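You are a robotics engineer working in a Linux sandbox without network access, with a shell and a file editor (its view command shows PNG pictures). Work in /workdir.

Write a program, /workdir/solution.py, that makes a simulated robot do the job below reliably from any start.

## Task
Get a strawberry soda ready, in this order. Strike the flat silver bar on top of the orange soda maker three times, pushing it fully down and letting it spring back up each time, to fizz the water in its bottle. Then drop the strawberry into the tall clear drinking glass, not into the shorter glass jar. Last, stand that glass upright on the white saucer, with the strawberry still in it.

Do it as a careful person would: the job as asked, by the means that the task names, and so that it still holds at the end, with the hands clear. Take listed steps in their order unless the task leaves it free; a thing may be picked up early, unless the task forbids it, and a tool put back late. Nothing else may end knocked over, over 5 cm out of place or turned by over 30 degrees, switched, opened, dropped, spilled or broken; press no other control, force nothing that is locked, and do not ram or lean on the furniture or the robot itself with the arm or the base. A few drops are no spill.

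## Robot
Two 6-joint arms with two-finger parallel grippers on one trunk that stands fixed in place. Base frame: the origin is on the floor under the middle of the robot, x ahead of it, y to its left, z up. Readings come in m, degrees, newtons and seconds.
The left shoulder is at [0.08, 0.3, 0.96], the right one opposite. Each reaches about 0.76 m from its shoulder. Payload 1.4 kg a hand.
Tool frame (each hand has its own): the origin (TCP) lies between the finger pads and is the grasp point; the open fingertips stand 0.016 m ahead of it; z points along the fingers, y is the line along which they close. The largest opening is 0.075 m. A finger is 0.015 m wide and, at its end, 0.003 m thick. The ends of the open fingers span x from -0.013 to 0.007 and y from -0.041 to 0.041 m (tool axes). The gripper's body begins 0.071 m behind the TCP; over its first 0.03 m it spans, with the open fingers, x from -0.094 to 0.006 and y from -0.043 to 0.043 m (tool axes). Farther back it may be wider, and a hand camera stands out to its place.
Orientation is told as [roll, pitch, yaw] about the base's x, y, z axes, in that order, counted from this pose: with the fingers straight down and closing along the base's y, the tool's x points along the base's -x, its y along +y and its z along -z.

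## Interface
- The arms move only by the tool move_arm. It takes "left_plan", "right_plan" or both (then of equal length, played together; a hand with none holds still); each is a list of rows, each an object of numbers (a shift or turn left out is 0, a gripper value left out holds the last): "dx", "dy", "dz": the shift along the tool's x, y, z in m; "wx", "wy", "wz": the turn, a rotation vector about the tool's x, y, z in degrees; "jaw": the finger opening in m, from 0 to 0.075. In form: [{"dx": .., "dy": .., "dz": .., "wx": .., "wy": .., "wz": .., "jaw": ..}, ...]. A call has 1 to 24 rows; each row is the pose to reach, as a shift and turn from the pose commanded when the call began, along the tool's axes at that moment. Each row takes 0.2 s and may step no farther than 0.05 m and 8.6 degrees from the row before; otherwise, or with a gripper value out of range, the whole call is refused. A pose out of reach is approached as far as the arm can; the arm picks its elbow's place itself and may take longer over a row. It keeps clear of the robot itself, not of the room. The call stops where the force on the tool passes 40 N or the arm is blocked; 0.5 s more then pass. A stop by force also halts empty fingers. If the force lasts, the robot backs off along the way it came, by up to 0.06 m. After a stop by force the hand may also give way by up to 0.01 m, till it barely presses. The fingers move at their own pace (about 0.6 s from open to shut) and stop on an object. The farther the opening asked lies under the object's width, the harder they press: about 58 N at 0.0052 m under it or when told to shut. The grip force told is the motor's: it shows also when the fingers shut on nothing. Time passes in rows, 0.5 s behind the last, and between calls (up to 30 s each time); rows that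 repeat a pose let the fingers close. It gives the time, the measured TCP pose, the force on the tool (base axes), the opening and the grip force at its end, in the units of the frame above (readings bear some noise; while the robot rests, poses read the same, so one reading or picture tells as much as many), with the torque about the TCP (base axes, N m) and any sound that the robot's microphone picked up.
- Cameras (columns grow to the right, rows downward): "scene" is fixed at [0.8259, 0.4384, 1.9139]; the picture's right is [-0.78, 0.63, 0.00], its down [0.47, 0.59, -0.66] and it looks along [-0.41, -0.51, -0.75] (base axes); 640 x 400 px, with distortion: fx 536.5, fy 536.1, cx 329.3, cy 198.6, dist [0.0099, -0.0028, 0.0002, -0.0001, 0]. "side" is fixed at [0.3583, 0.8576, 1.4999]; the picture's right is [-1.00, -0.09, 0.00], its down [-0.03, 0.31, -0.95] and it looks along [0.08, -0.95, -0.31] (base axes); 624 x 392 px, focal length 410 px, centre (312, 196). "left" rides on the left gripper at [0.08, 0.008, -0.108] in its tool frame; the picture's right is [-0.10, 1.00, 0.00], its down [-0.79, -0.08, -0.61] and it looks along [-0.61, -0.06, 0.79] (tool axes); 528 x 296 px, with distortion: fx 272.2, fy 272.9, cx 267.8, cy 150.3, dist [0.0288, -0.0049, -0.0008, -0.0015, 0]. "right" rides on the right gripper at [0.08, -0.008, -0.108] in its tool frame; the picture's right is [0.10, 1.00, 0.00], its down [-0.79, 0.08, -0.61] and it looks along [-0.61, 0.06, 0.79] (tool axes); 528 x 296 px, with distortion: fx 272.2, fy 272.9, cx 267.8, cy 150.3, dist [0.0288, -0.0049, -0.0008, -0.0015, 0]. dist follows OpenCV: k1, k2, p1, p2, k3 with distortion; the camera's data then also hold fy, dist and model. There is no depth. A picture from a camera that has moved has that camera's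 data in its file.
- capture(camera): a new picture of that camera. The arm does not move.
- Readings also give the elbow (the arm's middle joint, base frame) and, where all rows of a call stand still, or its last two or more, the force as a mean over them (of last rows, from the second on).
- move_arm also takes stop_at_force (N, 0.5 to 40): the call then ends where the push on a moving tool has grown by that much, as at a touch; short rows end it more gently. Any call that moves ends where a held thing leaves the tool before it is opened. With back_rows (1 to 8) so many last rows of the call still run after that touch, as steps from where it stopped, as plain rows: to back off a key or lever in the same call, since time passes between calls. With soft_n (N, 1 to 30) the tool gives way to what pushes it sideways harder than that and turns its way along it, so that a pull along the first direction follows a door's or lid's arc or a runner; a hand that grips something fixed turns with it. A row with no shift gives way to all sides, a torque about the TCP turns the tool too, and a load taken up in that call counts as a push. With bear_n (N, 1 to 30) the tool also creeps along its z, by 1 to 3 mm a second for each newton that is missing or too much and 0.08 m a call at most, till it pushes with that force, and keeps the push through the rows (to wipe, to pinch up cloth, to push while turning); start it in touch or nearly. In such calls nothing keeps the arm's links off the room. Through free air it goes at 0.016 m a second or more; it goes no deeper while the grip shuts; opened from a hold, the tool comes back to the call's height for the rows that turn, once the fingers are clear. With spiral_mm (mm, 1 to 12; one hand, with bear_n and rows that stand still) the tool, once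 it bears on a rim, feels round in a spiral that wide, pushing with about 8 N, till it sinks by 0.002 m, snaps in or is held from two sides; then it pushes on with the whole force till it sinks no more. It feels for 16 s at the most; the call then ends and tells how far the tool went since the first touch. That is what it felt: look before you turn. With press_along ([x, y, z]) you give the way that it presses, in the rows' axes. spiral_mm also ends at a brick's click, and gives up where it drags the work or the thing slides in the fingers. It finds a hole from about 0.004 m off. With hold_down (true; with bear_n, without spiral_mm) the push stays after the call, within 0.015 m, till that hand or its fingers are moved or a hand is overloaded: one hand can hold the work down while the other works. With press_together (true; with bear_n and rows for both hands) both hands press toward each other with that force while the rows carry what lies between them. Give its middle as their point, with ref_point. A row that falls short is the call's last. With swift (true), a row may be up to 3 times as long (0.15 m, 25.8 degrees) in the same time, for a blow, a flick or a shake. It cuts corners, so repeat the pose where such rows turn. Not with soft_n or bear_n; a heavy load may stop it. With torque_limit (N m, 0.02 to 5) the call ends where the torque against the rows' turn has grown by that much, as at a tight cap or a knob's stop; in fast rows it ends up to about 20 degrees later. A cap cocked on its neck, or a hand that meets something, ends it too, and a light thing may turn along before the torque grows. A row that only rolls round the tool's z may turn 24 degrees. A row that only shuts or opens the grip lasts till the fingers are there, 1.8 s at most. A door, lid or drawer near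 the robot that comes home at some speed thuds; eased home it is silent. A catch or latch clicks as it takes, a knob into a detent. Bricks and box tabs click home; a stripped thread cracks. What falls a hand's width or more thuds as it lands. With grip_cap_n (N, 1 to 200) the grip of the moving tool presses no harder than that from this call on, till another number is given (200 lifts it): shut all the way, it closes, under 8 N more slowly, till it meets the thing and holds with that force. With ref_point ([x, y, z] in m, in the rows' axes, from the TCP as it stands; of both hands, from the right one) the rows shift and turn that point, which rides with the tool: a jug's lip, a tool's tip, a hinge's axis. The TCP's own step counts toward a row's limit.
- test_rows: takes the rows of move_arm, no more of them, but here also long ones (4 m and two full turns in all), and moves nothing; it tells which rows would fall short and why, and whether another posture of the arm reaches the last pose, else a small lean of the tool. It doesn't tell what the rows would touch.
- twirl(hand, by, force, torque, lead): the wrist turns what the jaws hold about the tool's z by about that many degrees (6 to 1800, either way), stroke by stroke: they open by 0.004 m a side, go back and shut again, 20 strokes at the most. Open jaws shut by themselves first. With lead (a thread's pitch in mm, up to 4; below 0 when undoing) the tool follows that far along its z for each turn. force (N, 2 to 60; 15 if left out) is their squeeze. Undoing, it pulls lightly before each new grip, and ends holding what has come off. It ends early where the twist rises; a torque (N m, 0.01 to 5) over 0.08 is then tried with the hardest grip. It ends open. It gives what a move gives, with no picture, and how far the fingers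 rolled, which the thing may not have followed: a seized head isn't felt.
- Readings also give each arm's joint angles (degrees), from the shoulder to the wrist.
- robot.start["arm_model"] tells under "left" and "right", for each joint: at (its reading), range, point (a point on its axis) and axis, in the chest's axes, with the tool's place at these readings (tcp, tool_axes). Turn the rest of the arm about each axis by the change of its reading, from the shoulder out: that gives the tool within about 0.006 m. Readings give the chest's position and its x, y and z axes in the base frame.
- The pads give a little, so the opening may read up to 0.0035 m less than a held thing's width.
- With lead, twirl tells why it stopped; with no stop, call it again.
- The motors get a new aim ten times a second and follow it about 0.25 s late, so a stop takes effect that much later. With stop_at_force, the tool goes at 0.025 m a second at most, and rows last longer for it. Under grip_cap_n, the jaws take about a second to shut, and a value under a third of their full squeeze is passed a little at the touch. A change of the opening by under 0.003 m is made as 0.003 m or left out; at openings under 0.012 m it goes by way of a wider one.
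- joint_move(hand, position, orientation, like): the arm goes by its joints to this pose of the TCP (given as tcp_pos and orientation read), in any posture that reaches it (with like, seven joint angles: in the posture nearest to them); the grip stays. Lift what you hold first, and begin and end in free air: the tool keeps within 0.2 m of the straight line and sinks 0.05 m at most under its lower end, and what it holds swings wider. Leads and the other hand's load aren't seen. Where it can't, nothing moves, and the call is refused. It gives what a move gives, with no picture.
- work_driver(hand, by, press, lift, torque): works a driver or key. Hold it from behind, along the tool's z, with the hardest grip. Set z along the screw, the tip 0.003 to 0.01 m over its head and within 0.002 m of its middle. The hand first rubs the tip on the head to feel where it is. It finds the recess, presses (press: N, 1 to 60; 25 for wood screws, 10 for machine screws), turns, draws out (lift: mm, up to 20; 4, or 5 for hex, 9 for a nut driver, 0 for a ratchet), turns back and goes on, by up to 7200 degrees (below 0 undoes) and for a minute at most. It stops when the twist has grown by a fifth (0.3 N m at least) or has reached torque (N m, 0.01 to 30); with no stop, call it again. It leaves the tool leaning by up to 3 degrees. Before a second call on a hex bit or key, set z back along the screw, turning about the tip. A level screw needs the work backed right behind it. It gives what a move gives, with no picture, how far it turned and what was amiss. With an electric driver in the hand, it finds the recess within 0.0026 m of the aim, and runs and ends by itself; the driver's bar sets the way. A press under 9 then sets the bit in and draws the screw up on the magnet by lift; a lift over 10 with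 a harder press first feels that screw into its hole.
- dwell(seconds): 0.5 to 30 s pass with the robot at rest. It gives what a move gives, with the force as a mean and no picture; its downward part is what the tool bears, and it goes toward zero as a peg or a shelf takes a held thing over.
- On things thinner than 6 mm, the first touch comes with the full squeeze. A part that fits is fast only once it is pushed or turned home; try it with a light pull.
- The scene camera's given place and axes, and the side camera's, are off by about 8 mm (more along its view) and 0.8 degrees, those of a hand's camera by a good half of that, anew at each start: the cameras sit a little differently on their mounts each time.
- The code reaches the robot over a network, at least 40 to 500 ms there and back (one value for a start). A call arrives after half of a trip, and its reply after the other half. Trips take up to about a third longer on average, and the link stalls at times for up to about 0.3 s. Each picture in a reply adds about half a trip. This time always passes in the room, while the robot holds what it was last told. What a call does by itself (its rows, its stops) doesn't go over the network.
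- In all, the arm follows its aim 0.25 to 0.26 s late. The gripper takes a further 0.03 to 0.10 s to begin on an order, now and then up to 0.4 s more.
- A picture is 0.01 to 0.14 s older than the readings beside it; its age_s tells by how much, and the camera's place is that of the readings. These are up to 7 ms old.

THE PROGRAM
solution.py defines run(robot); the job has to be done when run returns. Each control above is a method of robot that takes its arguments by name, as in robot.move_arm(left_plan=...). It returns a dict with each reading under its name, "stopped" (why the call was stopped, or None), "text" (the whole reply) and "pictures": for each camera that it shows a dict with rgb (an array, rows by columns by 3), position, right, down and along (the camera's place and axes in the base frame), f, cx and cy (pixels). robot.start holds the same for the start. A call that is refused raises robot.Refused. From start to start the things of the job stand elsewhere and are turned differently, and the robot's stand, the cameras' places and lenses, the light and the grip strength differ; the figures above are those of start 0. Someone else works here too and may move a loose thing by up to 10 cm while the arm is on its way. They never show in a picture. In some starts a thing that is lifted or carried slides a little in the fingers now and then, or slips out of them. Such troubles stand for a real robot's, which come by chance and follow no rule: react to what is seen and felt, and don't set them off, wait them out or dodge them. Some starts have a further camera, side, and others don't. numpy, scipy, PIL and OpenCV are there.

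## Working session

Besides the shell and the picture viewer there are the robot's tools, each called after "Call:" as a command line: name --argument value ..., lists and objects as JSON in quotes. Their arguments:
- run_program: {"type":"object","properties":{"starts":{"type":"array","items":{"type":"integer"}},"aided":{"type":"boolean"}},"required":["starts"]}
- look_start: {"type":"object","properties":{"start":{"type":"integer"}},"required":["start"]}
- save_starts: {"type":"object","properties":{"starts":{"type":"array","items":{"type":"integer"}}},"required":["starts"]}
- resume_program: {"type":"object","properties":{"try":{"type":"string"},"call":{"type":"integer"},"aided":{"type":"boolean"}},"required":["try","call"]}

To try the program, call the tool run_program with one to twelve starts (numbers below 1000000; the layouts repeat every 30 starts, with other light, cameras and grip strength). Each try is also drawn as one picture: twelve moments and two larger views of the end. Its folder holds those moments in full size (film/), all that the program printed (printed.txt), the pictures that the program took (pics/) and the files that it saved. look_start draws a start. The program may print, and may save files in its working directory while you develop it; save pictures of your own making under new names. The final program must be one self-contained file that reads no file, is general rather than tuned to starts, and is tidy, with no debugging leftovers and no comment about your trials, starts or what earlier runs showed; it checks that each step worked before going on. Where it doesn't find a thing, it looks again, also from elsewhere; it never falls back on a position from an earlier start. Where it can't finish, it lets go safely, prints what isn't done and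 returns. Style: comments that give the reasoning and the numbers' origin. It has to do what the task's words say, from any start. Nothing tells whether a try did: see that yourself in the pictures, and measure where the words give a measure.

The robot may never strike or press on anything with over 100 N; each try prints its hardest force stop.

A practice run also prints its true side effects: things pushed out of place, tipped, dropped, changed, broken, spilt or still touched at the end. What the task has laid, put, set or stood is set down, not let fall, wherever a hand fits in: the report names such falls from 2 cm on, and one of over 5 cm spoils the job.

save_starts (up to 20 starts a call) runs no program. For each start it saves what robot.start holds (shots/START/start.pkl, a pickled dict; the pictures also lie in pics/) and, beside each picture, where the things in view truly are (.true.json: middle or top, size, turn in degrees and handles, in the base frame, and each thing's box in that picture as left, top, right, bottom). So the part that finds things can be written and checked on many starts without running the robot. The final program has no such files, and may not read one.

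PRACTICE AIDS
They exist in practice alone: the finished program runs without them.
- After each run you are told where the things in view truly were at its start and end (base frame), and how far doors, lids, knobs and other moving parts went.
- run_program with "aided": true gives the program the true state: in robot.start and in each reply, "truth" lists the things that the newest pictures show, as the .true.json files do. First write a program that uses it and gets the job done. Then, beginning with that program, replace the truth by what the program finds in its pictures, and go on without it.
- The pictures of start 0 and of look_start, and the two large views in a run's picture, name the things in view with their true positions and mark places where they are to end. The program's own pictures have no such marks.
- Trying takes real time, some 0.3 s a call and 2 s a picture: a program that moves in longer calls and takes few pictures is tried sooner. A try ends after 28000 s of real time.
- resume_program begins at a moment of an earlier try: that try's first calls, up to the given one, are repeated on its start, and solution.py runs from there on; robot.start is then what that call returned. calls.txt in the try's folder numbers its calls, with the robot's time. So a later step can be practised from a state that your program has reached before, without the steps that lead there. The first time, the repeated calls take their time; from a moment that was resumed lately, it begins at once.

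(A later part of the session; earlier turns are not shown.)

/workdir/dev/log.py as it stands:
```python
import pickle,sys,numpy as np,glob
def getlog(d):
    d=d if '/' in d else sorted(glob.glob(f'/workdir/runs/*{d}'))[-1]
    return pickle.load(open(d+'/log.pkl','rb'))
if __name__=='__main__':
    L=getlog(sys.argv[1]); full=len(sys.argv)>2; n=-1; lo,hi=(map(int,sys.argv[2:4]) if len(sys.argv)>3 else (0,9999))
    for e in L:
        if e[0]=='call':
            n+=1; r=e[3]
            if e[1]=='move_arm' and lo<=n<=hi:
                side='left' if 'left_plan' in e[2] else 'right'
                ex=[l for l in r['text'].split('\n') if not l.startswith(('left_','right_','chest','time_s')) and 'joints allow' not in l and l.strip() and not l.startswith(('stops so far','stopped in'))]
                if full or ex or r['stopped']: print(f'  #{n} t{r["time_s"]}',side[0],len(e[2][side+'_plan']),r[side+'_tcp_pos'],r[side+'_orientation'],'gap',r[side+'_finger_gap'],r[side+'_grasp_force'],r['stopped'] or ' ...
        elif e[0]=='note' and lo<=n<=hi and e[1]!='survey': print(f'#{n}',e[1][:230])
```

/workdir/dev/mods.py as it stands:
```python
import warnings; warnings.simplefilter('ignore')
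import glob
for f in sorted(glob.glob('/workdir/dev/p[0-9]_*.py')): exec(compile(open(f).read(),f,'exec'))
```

Call:
run_program --starts '[4,5,6,7]' --aided true

```text
start 4: the program ran to its end; ended at 359 s after 241 calls; force stops 0; side effects: water glass is still touched; picture: runs/010_start4/film.png
truly, at the start (base frame, m): soda maker lever middle [0.766, 0.17, 1.245], turned to -0.0 degrees (shut 0.0, open 8.0); strawberry middle [0.456, 0.109, 0.905], turned -35.0 degrees; water glass middle [0.45, -0.013, 0.945], turned 76.0 degrees; saucer middle [0.576, 0.384, 0.902], turned 72.0 degrees; berry bowl middle [0.53, -0.55, 0.916], turned 90.0 degrees; utensil drawer middle [0.6, 0.4, 0.748], slid to 0.0 (shut 0.0, open 0.359); spoon drawer middle [0.601, -0.185, 0.748], slid to 0.0 (shut 0.0, open 0.359); scrub brush middle [0.51, 0.59, 0.925], turned 90.0 degrees; ice maker water jug middle [0.709, -0.306, 0.995], turned -90.0 degrees; ice bin middle [0.71, -0.194, 0.965], turned -90.0 degrees
truly, at the end (base frame, m): soda maker lever middle [0.766, 0.17, 1.245], turned to -0.0 degrees (shut 0.0, open 8.0); strawberry middle [0.257, -0.439, 1.024], turned -71.0 degrees; water glass middle [0.253, -0.432, 1.056], turned -4.0 degrees; saucer middle [0.576, 0.384, 0.902], turned 72.0 degrees; scrub brush middle [0.51, 0.59, 0.925], turned 90.0 degrees; berry bowl middle [0.53, -0.55, 0.916], turned 90.0 degrees; ice maker button middle [0.676, -0.31, 1.15], slid to -0.0 (shut 0.0, open 0.004)
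truly, parts that move: soda maker lever turns from 0 (shut) to 8 (open) degrees: -0 at the start, -0 to 7.3 on the way, -0 at the end; utensil drawer slides from 0 (shut) to 359 (open) mm: 0 at the start, 0 to 0 on the way, 0 at the end; spoon drawer slides from 0 (shut) to 359 (open) mm: 0 at the start, 0 to 0 on the way, 0 at the end; soda maker seal slides from 0 (shut) to 8 (open) mm: -0 at the start, -0 to 6.8 on the way, -0 at the end; water filter tap turns from 0 (shut) to 90 (open) degrees: -0 at the start, -0 to -0 on the way, -0 at the end; ice maker button slides from 0 (shut) to 4 (open) mm: -0 at the start, -0 to -0 on the way, -0 at the end; yogurt maker button slides from 0 (shut) to 4 (open) mm: -0 at the start, -0 to -0 on the way, -0 at the end; blender speed dial turns from 0 (shut) to 120 (open) degrees: 0 at the start, 0 to 0 on the way, 0 at the end
Not done: drop the strawberry into the glass; stand the glass on the saucer (the strawberry is nowhere to be seen).
cpu 47

start 5: the program ran to its end; ended at 226 s after 168 calls; force stops 1, the hardest at 40 N; side effects: none; picture: runs/010_start5/film.png
truly, at the start (base frame, m): soda maker lever middle [0.716, -0.08, 1.245], turned to -0.0 degrees (shut 0.0, open 8.0); strawberry middle [0.474, -0.112, 0.905], turned -156.0 degrees; water glass middle [0.518, -0.277, 0.945], turned -94.0 degrees; saucer middle [0.462, 0.141, 0.902], turned 164.0 degrees; scrub brush middle [0.46, 0.34, 0.925], turned 90.0 degrees; spoon drawer middle [0.551, -0.435, 0.748], slid to 0.0 (shut 0.0, open 0.359); utensil drawer middle [0.55, 0.15, 0.748], slid to 0.0 (shut 0.0, open 0.359); yogurt starter cup middle [0.5, 0.64, 0.92], turned 90.0 degrees; ice bin middle [0.66, -0.444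, 0.965], turned -90.0 degrees; filtered water jug middle [0.715, 0.2, 0.964], turned -90.0 degrees; water filter tap middle [0.68, 0.167, 1.068], turned to -0.0 degrees (shut 0.0, open 90.0); gravity water filter middle [0.73, 0.2, 0.989], turned -90.0 degrees; soda maker bottle middle [0.68, -0.08, 1.012], turned -90.0 degrees
truly, at the end (base frame, m): soda maker lever middle [0.716, -0.08, 1.245], turned to -0.0 degrees (shut 0.0, open 8.0); strawberry middle [0.463, 0.155, 0.919], turned -126.0 degrees; water glass middle [0.461, 0.15, 0.95], turned -50.0 degrees; saucer middle [0.462, 0.141, 0.902], turned 164.0 degrees; scrub brush middle [0.46, 0.34, 0.925], turned 90.0 degrees; yogurt jar middle [0.53, 0.48, 0.933], turned -90.0 degrees; yogurt starter cup middle [0.5, 0.64, 0.92], turned 90.0 degrees; ice maker button middle [0.626, -0.56, 1.15], slid to -0.0 (shut 0.0, open 0.004); ice maker water jug middle [0.659, -0.556, 0.995], turned -90.0 degrees; ice bin middle [0.66, -0.444, 0.965], turned -90.0 degrees
truly, parts that move: soda maker lever turns from 0 (shut) to 8 (open) degrees: -0 at the start, -0 to 7.3 on the way, -0 at the end; spoon drawer slides from 0 (shut) to 359 (open) mm: 0 at the start, 0 to 0 on the way, 0 at the end; utensil drawer slides from 0 (shut) to 359 (open) mm: 0 at the start, 0 to 0 on the way, 0 at the end; water filter tap turns from 0 (shut) to 90 (open) degrees: -0 at the start, -0 to -0 on the way, -0 at the end; ice maker button slides from 0 (shut) to 4 (open) mm: -0 at the start, -0 to -0 on the way, -0 at the end; soda maker seal slides from 0 (shut) to 8 (open) mm: -0 at the start, -0 to 6.8 on the way, -0 at the end; yogurt maker button slides from 0 (shut) to 4 (open) mm: -0 at the start, -0 to -0 on the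 way, -0 at the end
cpu 41

start 6: the program ran to its end; ended at 359 s after 260 calls; force stops 0; side effects: none; picture: runs/010_start6/film.png
truly, at the start (base frame, m): soda maker lever middle [0.766, 0.22, 1.245], turned to -0.0 degrees (shut 0.0, open 8.0); strawberry middle [0.459, 0.263, 0.905], turned 101.0 degrees; water glass middle [0.55, 0.098, 0.945], turned -168.0 degrees; saucer middle [0.492, 0.396, 0.902], turned -27.0 degrees; berry bowl middle [0.53, -0.5, 0.916], turned 90.0 degrees; spoon drawer middle [0.601, -0.135, 0.748], slid to 0.0 (shut 0.0, open 0.359); utensil drawer middle [0.6, 0.45, 0.748], slid to 0.0 (shut 0.0, open 0.359); scrub brush middle [0.51, 0.64, 0.925], turned 90.0 degrees; ice maker water jug middle [0.709, -0.256, 0.995], turned -90.0 degrees; soda maker bottle middle [0.73, 0.22, 1.012], turned -90.0 degrees; ice bin middle [0.71, -0.144, 0.965], turned -90.0 degrees
truly, at the end (base frame, m): soda maker lever middle [0.768, 0.219, 1.245], turned to -0.0 degrees (shut 0.0, open 8.0); strawberry middle [0.555, 0.094, 0.915], turned 75.0 degrees; water glass middle [0.55, 0.098, 0.945], turned -168.0 degrees; saucer middle [0.492, 0.396, 0.902], turned -27.0 degrees; berry bowl middle [0.53, -0.5, 0.916], turned 90.0 degrees; scrub brush middle [0.51, 0.64, 0.925], turned 90.0 degrees
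truly, parts that move: soda maker lever turns from 0 (shut) to 8 (open) degrees: -0 at the start, -0 to 7.3 on the way, -0 at the end; spoon drawer slides from 0 (shut) to 359 (open) mm: 0 at the start, 0 to 0 on the way, 0 at the end; utensil drawer slides from 0 (shut) to 359 (open) mm: 0 at the start, 0 to 0 on the way, 0 at the end; soda maker seal slides from 0 (shut) to 8 (open) mm: -0 at the start, -0 to 6.8 on the way, -0 at the end; ice maker button slides from 0 (shut) to 4 (open) mm: -0 at the start, -0 to -0 on the way, -0 at the end; water filter tap turns from 0 (shut) to 90 (open) degrees: -0 at the start, -0 to -0 on the way, -0 at the end
Not done: stand the glass on the saucer (the glass isn't where it was).
cpu 61

start 7: the program ran to its end; ended at 182 s after 139 calls; force stops 0; side effects: none; picture: runs/010_start7/film.png
truly, at the start (base frame, m): soda maker lever middle [0.766, 0.17, 1.245], turned to -0.0 degrees (shut 0.0, open 8.0); strawberry middle [0.572, 0.279, 0.905], turned 113.0 degrees; water glass middle [0.566, 0.147, 0.945], turned -78.0 degrees; saucer middle [0.476, 0.397, 0.902], turned 8.0 degrees; berry bowl middle [0.53, -0.55, 0.916], turned 90.0 degrees; utensil drawer middle [0.6, 0.4, 0.748], slid to 0.0 (shut 0.0, open 0.359); spoon drawer middle [0.601, -0.185, 0.748], slid to 0.0 (shut 0.0, open 0.359); scrub brush middle [0.51, 0.59, 0.925], turned 90.0 degrees; ice maker water jug middle [0.709, -0.306, 0.995], turned -90.0 degrees; ice bin middle [0.71, -0.194, 0.965], turned -90.0 degrees
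truly, at the end (base frame, m): soda maker lever middle [0.766, 0.17, 1.245], turned to -0.0 degrees (shut 0.0, open 8.0); strawberry middle [0.485, 0.394, 0.915], turned 102.0 degrees; water glass middle [0.49, 0.399, 0.95], turned -49.0 degrees; saucer middle [0.476, 0.397, 0.902], turned 8.0 degrees; scrub brush middle [0.51, 0.59, 0.925], turned 90.0 degrees; berry bowl middle [0.53, -0.55, 0.916], turned 90.0 degrees; ice maker button middle [0.676, -0.31, 1.15], slid to -0.0 (shut 0.0, open 0.004)
truly, parts that move: soda maker lever turns from 0 (shut) to 8 (open) degrees: -0 at the start, -0 to 7.3 on the way, -0 at the end; utensil drawer slides from 0 (shut) to 359 (open) mm: 0 at the start, 0 to 0 on the way, 0 at the end; spoon drawer slides from 0 (shut) to 359 (open) mm: 0 at the start, 0 to 0 on the way, 0 at the end; soda maker seal slides from 0 (shut) to 8 (open) mm: -0 at the start, -0 to 6.8 on the way, -0 at the end; ice maker button slides from 0 (shut) to 4 (open) mm: -0 at the start, -0 to -0 on the way, -0 at the end; water filter tap turns from 0 (shut) to 90 (open) degrees: -0 at the start, -0 to -0 on the way, -0 at the end; yogurt maker button slides from 0 (shut) to 4 (open) mm: -0 at the start, -0 to -0 on the way, -0 at the end; wrap drawer slides from 0 (shut) to 359 (open) mm: 0 at the start, 0 to 0 on the way, 0 at the end
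cpu 34
```

```bash
cd /workdir/dev; python3 log.py 010_start4 | cut -c1-210 | head -70
```

```text
#26 leads {soda maker: [[0.7833, 0.1511, 0.89]], strawberry: [[0.4602, 0.1063, 0.89], [0.7391, 0.1789, 0.89]], glass: [[0.4501, -0.0055, 0.89], [0.7146, -0.3822, 0.89], [0.64, -0.4599, 0.89]], saucer: [[0.5807,
#30 saucer [[[0.5770, 0.3710, 0.8860], 0.8300, 1.0000], [[0.5770, 0.3710, 0.8860], 0.8300, 1.0000]] true [0.576, 0.384, 0.902]
#32 strawberry [[[0.4530, 0.1000, 0.8860], 0.7900, 1.0000]] true [0.456, 0.109, 0.905]
#36 glass [[[0.4510, 0.0060, 0.9040], 0.5800, 1.0000], [[0.4510, 0.0060, 0.9040], 0.5700, 1.0000]] true [0.45, -0.013, 0.945]
#42 soda maker [[[0.7910, 0.1480, 0.8830], 0.7400, 1.0000]] true [0.766, 0.17, 1.245]
#44 soda maker [[[0.7940, 0.1780, 0.8920], 0.7700, 1.0000]] true [0.766, 0.17, 1.245]
  #47 t91.6 l 2 [0.7002, 0.1687, 1.2496] [178.1, -70.3, 168.6] gap 0.0201 0.0  ['heard: click']
#47 strike 0.0631 0.0019 True lever 7.3000
#48 up 0.0620 lever -0.0000
  #51 t96.5 l 2 [0.6974, 0.1707, 1.248] [178.1, -71.2, 168.6] gap 0.0201 0.1  ['heard: click']
#51 strike 0.0552 0.0035 True lever 7.3000
#52 up 0.0654 lever -0.0000
  #55 t101.5 l 2 [0.6928, 0.1698, 1.2489] [178.4, -72.1, 168.3] gap 0.0201 0.1  ['heard: click']
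#55 strike 0.0532 0.0026 True lever 6.1000
#56 up 0.0723 lever -0.0000
#61 glass [[[0.4440, -0.0190, 0.8920], 0.4000, 1.0000], [[0.4440, -0.0190, 0.8920], 0.4000, 1.0000]] true [0.45, -0.013, 0.945]
#63 strawberry [[[0.4530, 0.1000, 0.8870], 0.7900, 1.0000]] true [0.456, 0.109, 0.905]
#63 berry plan left [-26.9288, 20.0000] -26.9288
#66 strawberry [[[0.5060, 0.0510, 0.8890], 0.7800, 1.0000]] true [0.506, 0.056, 0.905]
#66 SETBACK the strawberry isn't where it was
#71 glass [[[0.4500, -0.0260, 0.8790], 0.4000, 1.0000], [[0.4500, -0.0260, 0.8790], 0.3900, 1.0000]] true [0.45, -0.013, 0.945]
#71 in glass? 0.0887 0.7785
#73 strawberry [[[0.5030, 0.0480, 0.8860], 0.7800, 1.0000]] true [0.506, 0.056, 0.905]
#73 berry plan left [-74.6533, 50.0000] -29.1100
#76 strawberry [[[0.5070, 0.0570, 0.8950], 0.7700, 1.0000]] true [0.506, 0.056, 0.905]
#78 strawberry [[[0.5060, 0.0540, 0.8940], 0.7600, 1.0000]] true [0.506, 0.056, 0.905]
#82 strawberry gap 0.0247
#86 glass [[[0.4550, -0.0270, 0.8710], 0.3300, 0.9500], [[0.4570, -0.0280, 0.8680], 0.3300, 0.9500]] true [0.45, -0.013, 0.945]
#94 glass [] true [0.451, -0.015, 0.946]
#94 SETBACK the glass isn't where it was
#97 glass [[[0.4460, -0.0180, 0.8870], 0.3800, 0.8800], [[0.4460, -0.0170, 0.8870], 0.3800, 0.8800]] true [0.447, -0.009, 0.945]
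#101 glass [] true [0.447, -0.009, 0.945]
#101 SETBACK the glass isn't where it was
#104 glass [[[0.4480, -0.0200, 0.8860], 0.3100, 0.8300], [[0.4510, -0.0220, 0.8810], 0.2900, 0.8300]] true [0.447, -0.009, 0.945]
#109 glass [] true [0.447, -0.009, 0.945]
#109 SETBACK the glass isn't where it was
#112 glass [[[0.4510, -0.0220, 0.8790], 0.3100, 0.8800], [[0.4510, -0.0220, 0.8790], 0.2900, 0.8800]] true [0.447, -0.009, 0.945]
#116 glass [] true [0.447, -0.013, 0.945]
#116 SETBACK the glass isn't where it was
#119 glass [[[0.4500, -0.0250, 0.8780], 0.3400, 0.8800], [[0.4500, -0.0250, 0.8790], 0.3400, 0.8800]] true [0.447, -0.013, 0.945]
#123 glass [[[0.5400, -0.0620, 0.8890], 0.2000, 0.8000]] true [0.448, -0.018, 0.945]
#123 SETBACK the glass isn't where it was
#126 glass [[[0.4510, -0.0300, 0.8800], 0.3100, 0.8500], [[0.4510, -0.0300, 0.8800], 0.3000, 0.8500]] true [0.448, -0.018, 0.945]
#132 glass [[[0.4580, -0.0250, 0.8820], 0.2100, 0.6500], [[0.5540, -0.0550, 0.9040], 0.1800, 0.6500]] true [0.448, -0.018, 0.945]
  #133 t204.8 l 1 [0.4484, -0.0279, 1.0223] [-0.1, -34.3, -40.0] gap 0.0395 0.0  ['heard: thud']
#136 glass [[[0.5880, -0.1060, 0.8720], 0.2800, 1.0000]] true [0.448, -0.018, 0.945]
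#138 glass [[[0.6070, -0.1200, 0.8530], 0.3000, 1.0000], [[0.6070, -0.1210, 0.8520], 0.2900, 1.0000]] true [0.448, -0.018, 0.945]
#142 strawberry [[[0.4490, 0.0020, 0.8900], 0.7800, 0.7900]] true [0.445, -0.025, 0.914]
#144 strawberry [[[0.4530, -0.0030, 0.8980], 0.7700, 1.0000]] true [0.445, -0.025, 0.914]
#144 berry plan right [37.0202, 20.0000] 37.0202
#147 strawberry [[[0.4440, -0.0050, 0.8990], 0.7700, 1.0000]] true [0.443, -0.023, 0.915]
  #149 t230.1 r 4 [0.4929, 0.0342, 1.017] [4.3, -58.1, 33.2] gap 0.0475 0.1 stopped in row 4 (right hand): the arm was blocked (hand on something outside); the commanded pose is now the measured one 
#149 SETBACK stopped in row 4 (right hand): the arm was blocked (hand on something outside); the commanded pose is now the measured one
#152 glass [[[0.5360, -0.1580, 0.8810], 0.2100, 0.9000], [[0.5550, -0.1570, 0.8720], 0.2000, 0.8800]] true [0.443, -0.177, 0.985]
#154 glass [[[0.4850, -0.1740, 0.8770], 0.2200, 0.9500], [[0.5560, -0.1650, 0.8690], 0.1900, 0.7300]] true [0.408, -0.19, 0.997]
#174 leads {glass: [[0.6603, -0.3089, 0.89], [0.4188, -0.5092, 0.89], [0.5309, 0.6107, 0.89]]}
#176 glass [[[0.7140, -0.2740, 0.8560], 0.3600, 0.8800], [[0.7140, -0.2740, 0.8560], 0.3500, 0.8800]] true [0.504, -0.31, 0.983]
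#178 glass [[[0.7020, -0.2730, 0.8620], 0.2800, 1.0000], [[0.7020, -0.2700, 0.8620], 0.2700, 1.0000]] true [0.528, -0.288, 0.973]
#180 strawberry [[[0.3620, -0.0610, 0.9050], 0.6200, 0.6200]] true [0.353, -0.092, 0.951]
#182 strawberry [[[0.2860, -0.1190, 0.9210], 0.4800, 0.6700]] true [0.285, -0.143, 0.956]
#184 strawberry [[[0.2150, -0.1720, 0.9200], 0.3800, 0.6700]] true [0.211, -0.202, 0.966]
#186 strawberry [[[0.3030, -0.1090, 0.9210], 0.4800, 0.6700]] true [0.3, -0.132, 0.958]
#188 strawberry [[[0.2300, -0.1620, 0.9180], 0.4300, 0.6700]] true [0.226, -0.191, 0.964]
#190 strawberry [[[0.2650, -0.1250, 0.9610], 0.1100, 0.6700]] true [0.251, -0.163, 1.01]
#210 leads {strawberry: [[0.7407, 0.1799, 0.89], [0.2077, -0.0564, 0.89]]}
#212 strawberry [] true [0.514, 0.018, 0.924]
#215 strawberry [[[0.1580, -0.1310, 0.9320], 0.3600, 0.8300]] true [0.169, -0.157, 0.962]
#235 leads {strawberry: [[0.2369, -0.0914, 0.89], [0.7424, 0.1883, 0.89]]}
#237 strawberry [[[0.1740, -0.1580, 0.9310], 0.3800, 1.0000]] true [0.18, -0.184, 0.963]
#239 strawberry [] true [0.52, 0.025, 0.927]
```

```bash
cd /workdir/dev; python3 log.py 010_start5 | cut -c1-210 | tail -n +8; python3 log.py 010_start7 | cut -c1-210 | tail -n 22
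```

```text
#45 strike 0.0802 -0.0152 True lever 1.1000
#46 up 0.0452 lever -0.0000
  #47 t80.8 r 2 [0.6606, -0.0727, 1.2314] [-175.6, -83.1, -163.2] gap 0.02 0.0  ['heard: click']
#47 strike 0.0443 0.0057 True lever 7.3000
#48 deeper 0.0666 0.0034 True lever 7.3000
  #49 t83.2 r 4 [0.672, -0.0677, 1.2724] [-175.8, -85.0, -163.0] gap 0.02 0.0  ['right hand out of reach, approached as far as the arm can: row 4 (row 4: the arm is stretched; short by 0.008 m and 0.0 degrees)'
#49 up 0.0353 lever -0.0000
  #51 t85.4 r 2 [0.6564, -0.0753, 1.2306] [-177.3, -85.0, -161.6] gap 0.02 0.2  ['heard: click']
#51 strike 0.0585 0.0065 True lever 7.3000
  #52 t86.7 r 3 [0.6548, -0.0789, 1.3017] [179.9, -83.7, -158.9] gap 0.02 0.1  ['right hand out of reach, approached as far as the arm can: row 3 (row 3: the arm is stretched; short by 0.014 m and 1.0 degrees)'
#52 up 0.0646 lever -0.0000
#57 glass [[[0.5120, -0.2740, 0.8830], 0.7300, 1.0000], [[0.5120, -0.2740, 0.8830], 0.7100, 1.0000]] true [0.518, -0.277, 0.945]
#59 strawberry [[[0.4660, -0.1120, 0.8820], 0.7800, 1.0000]] true [0.474, -0.112, 0.905]
#59 berry plan right [24.7907, 20.0000] 24.7907
#62 strawberry [[[0.4720, -0.1170, 0.8860], 0.7700, 1.0000]] true [0.474, -0.112, 0.905]
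#64 strawberry [[[0.4740, -0.1160, 0.8850], 0.7600, 1.0000]] true [0.474, -0.112, 0.905]
#66 strawberry gap 0.0254
#70 glass [[[0.5180, -0.2740, 0.8730], 0.5000, 0.8500], [[0.5140, -0.2750, 0.8820], 0.4500, 0.8300]] true [0.518, -0.277, 0.945]
#74 glass [] true [0.518, -0.277, 0.945]
#74 SETBACK the glass isn't where it was
#77 glass [[[0.5130, -0.2740, 0.8830], 0.5300, 0.8800], [[0.5130, -0.2740, 0.8830], 0.5200, 0.8800]] true [0.518, -0.277, 0.945]
#81 glass [] true [0.518, -0.277, 0.945]
#81 SETBACK the glass isn't where it was
#84 glass [[[0.5150, -0.2720, 0.8780], 0.5000, 0.8500], [[0.5150, -0.2720, 0.8780], 0.4900, 0.8500]] true [0.518, -0.277, 0.945]
#88 glass [] true [0.518, -0.277, 0.945]
#88 SETBACK the glass isn't where it was
#91 glass [[[0.5140, -0.2720, 0.8790], 0.5400, 0.8700], [[0.5120, -0.2720, 0.8850], 0.5300, 0.8500]] true [0.518, -0.277, 0.945]
#96 glass [] true [0.518, -0.277, 0.945]
#96 SETBACK the glass isn't where it was
#99 glass [[[0.5150, -0.2720, 0.8770], 0.5200, 0.8500]] true [0.518, -0.277, 0.945]
#104 glass [] true [0.518, -0.277, 0.945]
#104 SETBACK the glass isn't where it was
#107 glass [[[0.5140, -0.2720, 0.8800], 0.5100, 0.8300], [[0.5070, -0.2720, 0.8940], 0.4800, 0.8300]] true [0.518, -0.277, 0.945]
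#112 glass [] true [0.518, -0.277, 0.945]
#112 SETBACK the glass isn't where it was
#115 glass [[[0.5150, -0.2720, 0.8780], 0.5100, 0.8300], [[0.5170, -0.2720, 0.8750], 0.5000, 0.8500]] true [0.518, -0.277, 0.945]
#119 glass [[[0.5220, -0.2730, 0.8890], 0.4200, 0.7200]] true [0.518, -0.277, 0.945]
  #120 t163.6 r 1 [0.5184, -0.275, 1.0175] [-0.2, -23.6, 3.6] gap 0.0404 0.0  ['heard: thud']
#123 glass [[[0.5120, -0.2730, 0.8840], 0.7500, 1.0000], [[0.5120, -0.2730, 0.8840], 0.7300, 1.0000]] true [0.518, -0.277, 0.945]
#123 in glass? 0.0035 0.7853
#125 glass [[[0.5120, -0.2710, 0.8840], 0.7600, 1.0000], [[0.5110, -0.2710, 0.8850], 0.7400, 1.0000]] true [0.518, -0.277, 0.945]
#127 saucer [[[0.4540, 0.1330, 0.8770], 0.9000, 1.0000], [[0.4540, 0.1330, 0.8770], 0.9000, 1.0000]] true [0.462, 0.141, 0.902]
#129 glass [[[0.5100, -0.2740, 0.8840], 0.7500, 1.0000], [[0.5100, -0.2740, 0.8840], 0.7200, 1.0000]] true [0.518, -0.277, 0.945]
#132 glass [[[0.5180, -0.2780, 0.8790], 0.8600, 1.0000], [[0.5170, -0.2780, 0.8790], 0.8300, 1.0000]] true [0.518, -0.277, 0.945]
#139 glass [[[0.5160, -0.2780, 0.8800], 0.8700, 1.0000]] true [0.518, -0.277, 0.945]
#142 glass [[[0.5160, -0.2780, 0.8800], 0.8500, 1.0000], [[0.5710, -0.2600, 0.9000], 0.4700, 1.0000]] true [0.518, -0.277, 0.945]
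#144 glass gap 0.0675
#149 saucer [[[0.4610, 0.1370, 0.8790], 0.5700, 0.7500], [[0.4610, 0.1370, 0.8790], 0.5600, 0.7500]] true [0.462, 0.141, 0.902]
#151 saucer [[[0.4810, 0.1700, 0.8740], 0.4300, 0.6500], [[0.4810, 0.1690, 0.8750], 0.4300, 0.6500]] true [0.462, 0.141, 0.902]
#154 lower 0.0135 [0.0053, 0.0086, 0.0153] [47.7193, 53.8001] 0.0675
#155 lower 0.0059 [0.0057, 0.0083, 0.0159] [47.7194, 53.7001] 0.0675
#156 lower 0.0028 [0.0036, 0.0066, 0.012] [47.6183, 54.8001] 0.0673
#157 lower 0.0025 [0.001, 0.0037, 0.0053] [47.8000, 55.4000] 0.0673
#158 lower 0.0023 [-0.0019, -0.0005, -0.0015] [47.8173, 55.8001] 0.0672
#159 lower 0.0019 [-0.0049, -0.0035, -0.0081] [47.8000, 55.5000] 0.0672
#164 glass [[[0.4570, 0.1440, 0.8860], 0.7500, 1.0000], [[0.4570, 0.1440, 0.8850], 0.7300, 1.0000]] true [0.461, 0.15, 0.95]
#164 saucer [[[0.4550, 0.1330, 0.8770], 0.8900, 1.0000], [[0.4550, 0.1330, 0.8770], 0.8900, 1.0000]] true [0.462, 0.141, 0.902]
#164 on saucer? 0.0113
#166 glass [[[0.4560, 0.1450, 0.8850], 0.7700, 1.0000], [[0.4570, 0.1450, 0.8850], 0.7600, 1.0000]] true [0.461, 0.15, 0.95]
#166 in glass? 0.0057 0.7813
#89 in glass? 0.0100 0.7514
#91 glass [[[0.5720, 0.1430, 0.8950], 0.5900, 1.0000], [[0.5740, 0.1420, 0.8920], 0.5800, 1.0000]] true [0.574, 0.146, 0.945]
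#93 saucer [[[0.4750, 0.3970, 0.8880], 0.7500, 1.0000], [[0.4750, 0.3970, 0.8880], 0.7500, 1.0000]] true [0.476, 0.397, 0.902]
#95 glass [[[0.5740, 0.1420, 0.8920], 0.5900, 1.0000], [[0.5740, 0.1420, 0.8910], 0.5800, 1.0000]] true [0.574, 0.146, 0.945]
#98 glass [[[0.5620, 0.1510, 0.8890], 0.7300, 1.0000], [[0.6190, 0.1220, 0.9050], 0.5000, 1.0000]] true [0.574, 0.146, 0.945]
#104 glass [[[0.5710, 0.1440, 0.8930], 0.8000, 1.0000], [[0.5600, 0.1500, 0.8890], 0.7200, 1.0000]] true [0.574, 0.146, 0.945]
#107 glass [[[0.5690, 0.1430, 0.8930], 0.8100, 1.0000], [[0.6090, 0.1230, 0.9070], 0.4500, 1.0000]] true [0.574, 0.146, 0.945]
#109 glass gap 0.0638
#116 saucer [[[0.4830, 0.3980, 0.8900], 0.4600, 0.6700], [[0.4860, 0.3980, 0.8890], 0.4400, 0.6700]] true [0.476, 0.397, 0.902]
#119 saucer [] true [0.476, 0.397, 0.902]
#124 lower 0.0214 [0.007, 0.0015, 0.0113] [13.2166, 56.5001] 0.0638
#125 lower 0.0163 [0.0069, 0.0017, 0.0094] [13.0484, 55.9005] 0.0638
#126 lower 0.0091 [0.0079, 0.0014, 0.0096] [13.1648, 55.5002] 0.0638
#127 lower 0.0013 [0.0078, 0.0013, 0.0104] [13.1646, 55.4002] 0.0638
#128 lower 0.0004 [0.004, 0.0004, 0.0043] [13.1681, 57.2002] 0.0638
#129 lower -0.0001 [0.0004, -0.0008, -0.0022] [13.4159, 57.2001] 0.0636
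#130 lower -0.0007 [-0.0029, -0.0026, -0.0086] [13.4319, 57.2002] 0.0636
#135 glass [[[0.4900, 0.4000, 0.8980], 0.7700, 1.0000], [[0.4910, 0.4000, 0.8970], 0.7500, 1.0000]] true [0.49, 0.399, 0.95]
#135 saucer [[[0.4760, 0.3980, 0.8880], 0.6400, 0.9000], [[0.4760, 0.3980, 0.8870], 0.6300, 0.9000]] true [0.476, 0.397, 0.902]
#135 on saucer? 0.0144
#137 glass [[[0.4910, 0.3990, 0.8980], 0.7500, 1.0000], [[0.4920, 0.3990, 0.8980], 0.7300, 1.0000]] true [0.49, 0.399, 0.95]
#137 in glass? 0.0075 0.7669
```

```bash
cd /workdir/dev; export OMP_NUM_THREADS=1 OPENBLAS_NUM_THREADS=1; python3 log.py 010_start6 | cut -c1-170 | tail -n +14 | head -36; python3 show.py 010_start4 61 86 94 136 144 147; mv o.png o1.png;  python3 show.py 010_start5 70 74 132 142 149 151; python3 -c "
import cv2,numpy as np; cv2.imwrite('o.png',np.vstack([cv2.imread('o1.png'),cv2.imread('o.png')]))"
```

```text
  #48 t77.4 l 1 [0.7031, 0.2197, 1.291] [178.5, -82.9, 174.7] gap 0.02 0.1 stopped in row 1 (left hand): the arm was blocked; the commanded pose is now the measured one [
#49 SETBACK stopped in row 1 (left hand): the arm was blocked; the commanded pose is now the measured one
#53 soda maker [[[0.7730, 0.2330, 0.8470], 0.7400, 1.0000]] true [0.768, 0.219, 1.245]
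#55 soda maker [[[0.7850, 0.2300, 0.8610], 0.7200, 1.0000]] true [0.768, 0.219, 1.245]
  #59 t93.0 l 2 [0.7068, 0.2204, 1.2387] [-178.2, -74.0, 171.6] gap 0.02 0.1 stopped in row 2 (left hand): the arm was blocked (hand on something outside); the commanded 
#59 strike 0.0693 -0.0132 True lever 1.0000
#60 up 0.0450 lever -0.0000
#65 glass [[[0.5430, 0.1160, 0.8780], 0.7600, 1.0000], [[0.5420, 0.1160, 0.8780], 0.7400, 1.0000]] true [0.55, 0.098, 0.945]
#67 strawberry [[[0.4420, 0.2730, 0.8850], 0.7800, 1.0000]] true [0.459, 0.263, 0.905]
#67 berry plan left [-3.9933, 25.0000] -3.9933
#70 strawberry [[[0.4530, 0.2690, 0.8810], 0.7600, 1.0000]] true [0.459, 0.263, 0.905]
#73 strawberry [[[0.4560, 0.2640, 0.8830], 0.7400, 1.0000]] true [0.459, 0.263, 0.905]
#75 strawberry gap 0.0255
#79 glass [[[0.5410, 0.1130, 0.8810], 0.4600, 0.7000], [[0.5410, 0.1130, 0.8810], 0.4500, 0.7000]] true [0.55, 0.098, 0.945]
#83 glass [] true [0.55, 0.098, 0.945]
#83 SETBACK the glass isn't where it was
#86 glass [[[0.5480, 0.1090, 0.8690], 0.4500, 0.7700], [[0.5490, 0.1090, 0.8690], 0.4300, 0.7700]] true [0.55, 0.098, 0.945]
#89 glass [] true [0.55, 0.098, 0.945]
#89 SETBACK the glass isn't where it was
#92 glass [[[0.5520, 0.1070, 0.8650], 0.4400, 0.7700], [[0.5470, 0.1100, 0.8750], 0.4300, 0.7300]] true [0.55, 0.098, 0.945]
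#95 glass [] true [0.55, 0.098, 0.945]
#95 SETBACK the glass isn't where it was
#98 glass [[[0.5450, 0.1110, 0.8790], 0.4800, 0.7200], [[0.5500, 0.1080, 0.8690], 0.4600, 0.7800]] true [0.55, 0.098, 0.945]
#101 glass [] true [0.55, 0.098, 0.945]
#101 SETBACK the glass isn't where it was
#104 glass [[[0.5440, 0.1120, 0.8790], 0.4700, 0.7500], [[0.5440, 0.1130, 0.8790], 0.4700, 0.7800]] true [0.55, 0.098, 0.945]
#107 glass [] true [0.55, 0.098, 0.945]
#107 SETBACK the glass isn't where it was
#110 glass [[[0.5410, 0.1150, 0.8840], 0.4900, 0.7300], [[0.5450, 0.1130, 0.8770], 0.4900, 0.8000]] true [0.55, 0.098, 0.945]
#113 glass [[[0.5510, 0.1070, 0.8790], 0.3700, 0.6500]] true [0.55, 0.098, 0.945]
  #114 t158.1 l 1 [0.5368, 0.1115, 1.0226] [-0.8, -32.1, -20.6] gap 0.0405 0.1  ['heard: thud']
#117 glass [[[0.5410, 0.1130, 0.8770], 0.7800, 1.0000], [[0.5410, 0.1130, 0.8770], 0.7600, 1.0000]] true [0.55, 0.098, 0.945]
#117 in glass? 0.0045 0.7517
#119 glass [[[0.5430, 0.1140, 0.8790], 0.7600, 1.0000], [[0.5430, 0.1140, 0.8790], 0.7500, 1.0000]] true [0.55, 0.098, 0.945]
#121 saucer [[[0.4760, 0.3960, 0.8760], 0.8900, 1.0000], [[0.4760, 0.3960, 0.8760], 0.8800, 1.0000]] true [0.492, 0.396, 0.902]
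#123 glass [[[0.5420, 0.1120, 0.8790], 0.7600, 1.0000], [[0.5420, 0.1120, 0.8790], 0.7500, 1.0000]] true [0.55, 0.098, 0.945]
```

View /workdir/dev/o.png

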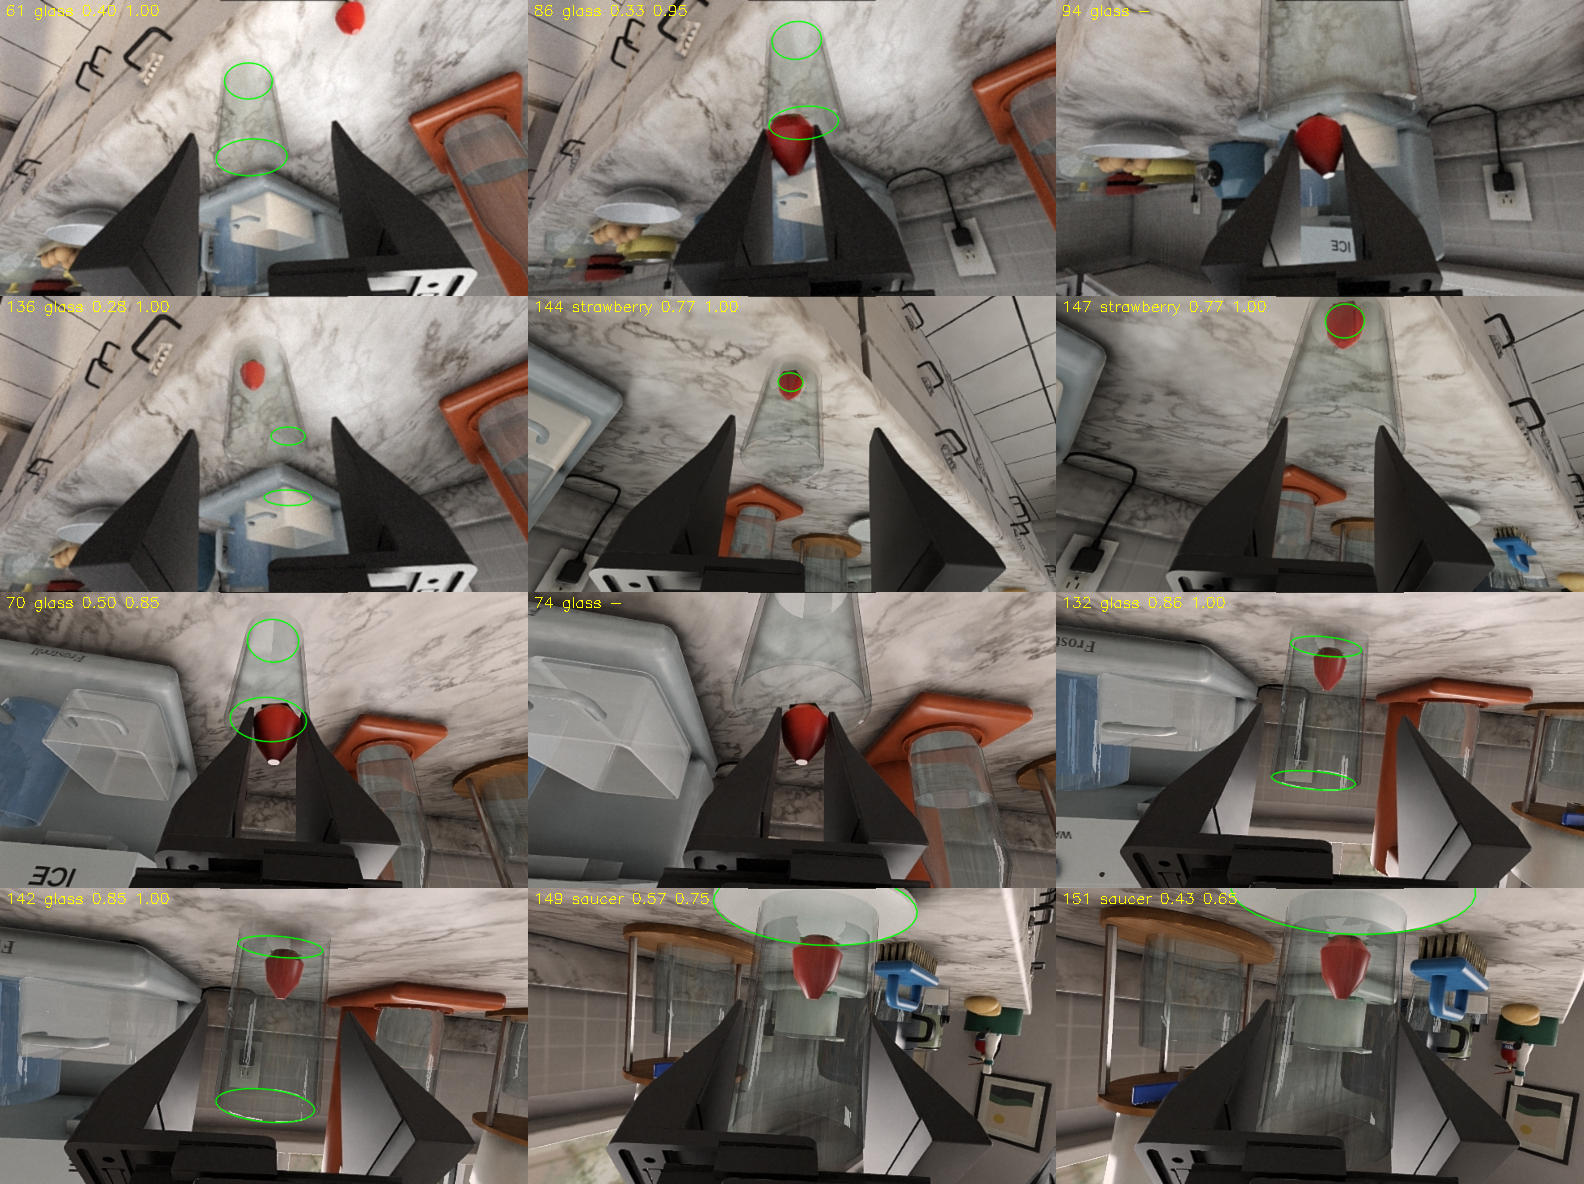

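```bash
cd /workdir/dev; export OMP_NUM_THREADS=1 OPENBLAS_NUM_THREADS=1; python3 log.py 010_start6 40 60| cut -c1-250;  python3 log.py 010_start6 123 140| cut -c1-170; python3 log.py 010_start5 43 46| cut -c1-250; python3 log.py 010_start7 | grep -E "strike|up |deeper"; python3 show.py 010_start6 53 55 126 130 132 133 134 135 136; mv o.png o1.png;  python3 show.py 010_start7 98 104 107 116 119 135; python3 -c "
import cv2,numpy as np; a,b=cv2.imread('o1.png'),cv2.imread('o.png'); a=np.pad(a,((0,0),(0,b.shape[1]-a.shape[1]),(0,0))); cv2.imwrite('o.png',np.vstack([a,b]))"
```

```text
#40 soda maker [[[0.7800, 0.2270, 0.8610], 0.7200, 1.0000]] true [0.766, 0.22, 1.245]
  #41 t68.4 l 3 [0.6256, 0.23, 1.2638] [-17.3, -89.2, 10.7] gap 0.02 0.1  
  #42 t69.9 l 4 [0.7091, 0.2196, 1.2704] [-178.4, -80.8, 171.8] gap 0.02 0.0  
  #43 t71.5 l 2 [0.7038, 0.2198, 1.2388] [-178.6, -76.6, 171.9] gap 0.02 0.0 stopped in row 2 (left hand): the arm was blocked (hand on something outside); the commanded pose is now the measured one ['heard: click']
#43 strike 0.0784 -0.0134 True lever 0.9000
  #44 t72.6 l 2 [0.7182, 0.2178, 1.2622] [-178.8, -83.8, 172.2] gap 0.02 0.1  
#44 up 0.0368 lever -0.0000
  #45 t73.5 l 1 [0.7129, 0.2188, 1.2721] [-178.8, -83.7, 172.2] gap 0.02 0.1  
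  #46 t74.7 l 2 [0.6964, 0.2202, 1.2369] [-179.6, -81.4, 172.9] gap 0.02 0.3  ['heard: click']
#46 strike 0.0533 -0.0115 True lever 7.3000
  #47 t76.0 l 3 [0.7177, 0.2172, 1.2565] [176.1, -86.5, 177.0] gap 0.02 0.1  ['left hand out of reach, approached as far as the arm can: row 3 (row 3: the arm is stretched; short by 0.02 m and 1.0 degrees)']
#47 up 0.0311 lever -0.0000
  #48 t77.4 l 1 [0.7031, 0.2197, 1.291] [178.5, -82.9, 174.7] gap 0.02 0.1 stopped in row 1 (left hand): the arm was blocked; the commanded pose is now the measured one ['left hand out of reach, approached as far as the arm can: row 1 (row 1: the arm
  #49 t78.7 l 3 [0.6173, 0.2298, 1.2922] [167.3, -89.2, -174.2] gap 0.02 0.1  
#49 SETBACK stopped in row 1 (left hand): the arm was blocked; the commanded pose is now the measured one
  #50 t81.6 l 11 [0.3126, 0.2682, 1.1047] [0.3, -23.1, -7.3] gap 0.02 0.0  
  #51 t82.5 l 1 [0.312, 0.2685, 1.1058] [0.3, -23.4, -7.3] gap 0.02 0.1  
  #52 t84.4 l 6 [0.4479, 0.2522, 1.1745] [0.2, -47.4, -6.2] gap 0.075 0.0  
#53 soda maker [[[0.7730, 0.2330, 0.8470], 0.7400, 1.0000]] true [0.768, 0.219, 1.245]
  #54 t86.8 l 5 [0.613, 0.2349, 1.1887] [0.0, -67.6, -6.6] gap 0.0499 0.0  
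#55 soda maker [[[0.7850, 0.2300, 0.8610], 0.7200, 1.0000]] true [0.768, 0.219, 1.245]
  #56 t88.9 l 3 [0.6338, 0.228, 1.2549] [-2.9, -87.5, -3.9] gap 0.02 0.1  
  #57 t90.4 l 4 [0.7173, 0.2184, 1.2615] [-178.8, -76.8, 172.1] gap 0.02 0.2  
  #58 t91.3 l 1 [0.7204, 0.2174, 1.2698] [-179.0, -76.3, 172.2] gap 0.02 0.0  
  #59 t93.0 l 2 [0.7068, 0.2204, 1.2387] [-178.2, -74.0, 171.6] gap 0.02 0.1 stopped in row 2 (left hand): the arm was blocked (hand on something outside); the commanded pose is now the measured one ['heard: click']
#59 strike 0.0693 -0.0132 True lever 1.0000
  #60 t94.1 l 2 [0.7254, 0.2178, 1.2705] [-179.0, -78.8, 172.3] gap 0.02 0.1  
#60 up 0.0450 lever -0.0000
#123 glass [[[0.5420, 0.1120, 0.8790], 0.7600, 1.0000], [[0.5420, 0.1120, 0.8790], 0.7500, 1.0000]] true [0.55, 0.098, 0.945]
  #124 t171.9 l 7 [0.4748, 0.1363, 1.047] [-1.0, -51.5, -20.4] gap 0.0746 0.1  
  #125 t173.4 l 4 [0.4704, 0.1375, 0.9431] [-1.1, -52.3, -20.4] gap 0.0746 0.1  
#126 glass [] true [0.55, 0.098, 0.945]
#126 SETBACK the glass isn't where it was
  #127 t175.3 l 1 [0.4699, 0.1376, 0.9425] [-1.1, -52.3, -20.4] gap 0.0746 0.1  
  #128 t176.4 l 2 [0.4525, 0.1447, 0.9608] [-1.1, -52.8, -20.5] gap 0.0746 0.2  
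  #129 t177.9 l 4 [0.4464, 0.1475, 1.0476] [-1.0, -49.9, -20.6] gap 0.0746 0.1  
  #130 t179.7 l 6 [0.4486, 0.1461, 1.0546] [-0.4, -17.8, -21.2] gap 0.0746 0.0  
#131 glass [[[0.5420, 0.1140, 0.8780], 0.7600, 1.0000], [[0.5430, 0.1140, 0.8780], 0.7500, 1.0000]] true [0.55, 0.098, 0.945]
  #132 t183.1 l 8 [0.3936, 0.3812, 1.0537] [1.0, -12.3, 12.9] gap 0.0746 0.0  
#133 saucer [[[0.4760, 0.3960, 0.8750], 0.9000, 1.0000], [[0.4760, 0.3960, 0.8750], 0.8900, 1.0000]] true [0.492, 0.396, 0.902]
  #134 t185.9 l 8 [0.4506, 0.1498, 1.0553] [-0.6, -17.8, -20.4] gap 0.0746 0.1  
#135 glass [[[0.5420, 0.1130, 0.8780], 0.7600, 1.0000], [[0.5420, 0.1130, 0.8780], 0.7500, 1.0000]] true [0.55, 0.098, 0.945]
  #136 t189.0 l 7 [0.4754, 0.1382, 1.0479] [-1.4, -51.4, -20.0] gap 0.0746 0.1  
  #137 t190.5 l 4 [0.4694, 0.1381, 0.9452] [-1.3, -52.3, -20.2] gap 0.0746 0.0  
#138 glass [[[0.5540, 0.1060, 0.8670], 0.6800, 1.0000]] true [0.55, 0.098, 0.945]
  #139 t192.8 l 3 [0.5019, 0.1251, 0.92] [-1.3, -51.4, -20.2] gap 0.0746 0.0  
  #140 t193.7 l 1 [0.5119, 0.1216, 0.9314] [-1.4, -52.5, -20.1] gap 0.0746 0.1  
  #43 t76.2 r 3 [0.5809, -0.1043, 1.279] [26.6, -89.3, -5.7] gap 0.02 0.0  
  #44 t77.7 r 4 [0.6616, -0.0731, 1.2828] [179.9, -80.3, -158.9] gap 0.02 0.0  
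  #45 t78.8 r 2 [0.6601, -0.0729, 1.2523] [-178.0, -80.0, -160.9] gap 0.02 0.4 stopped in row 2 (right hand): the force on the tool passed its limit at 40 N (the readings are from after the stop); the commanded pose is now the measured one ['heard: c
#45 strike 0.0802 -0.0152 True lever 1.1000
  #46 t79.7 r 1 [0.6681, -0.071, 1.2823] [-178.1, -82.3, -160.9] gap 0.02 0.0  
#46 up 0.0452 lever -0.0000
#43 strike 0.0641 0.0009 True lever 7.3000
#44 up 0.0594 lever -0.0000
#47 strike 0.0542 0.0001 True lever 6.5000
#48 up 0.0739 lever -0.0000
#51 strike 0.0587 0.0017 True lever 7.3000
#52 up 0.0672 lever -0.0000
```

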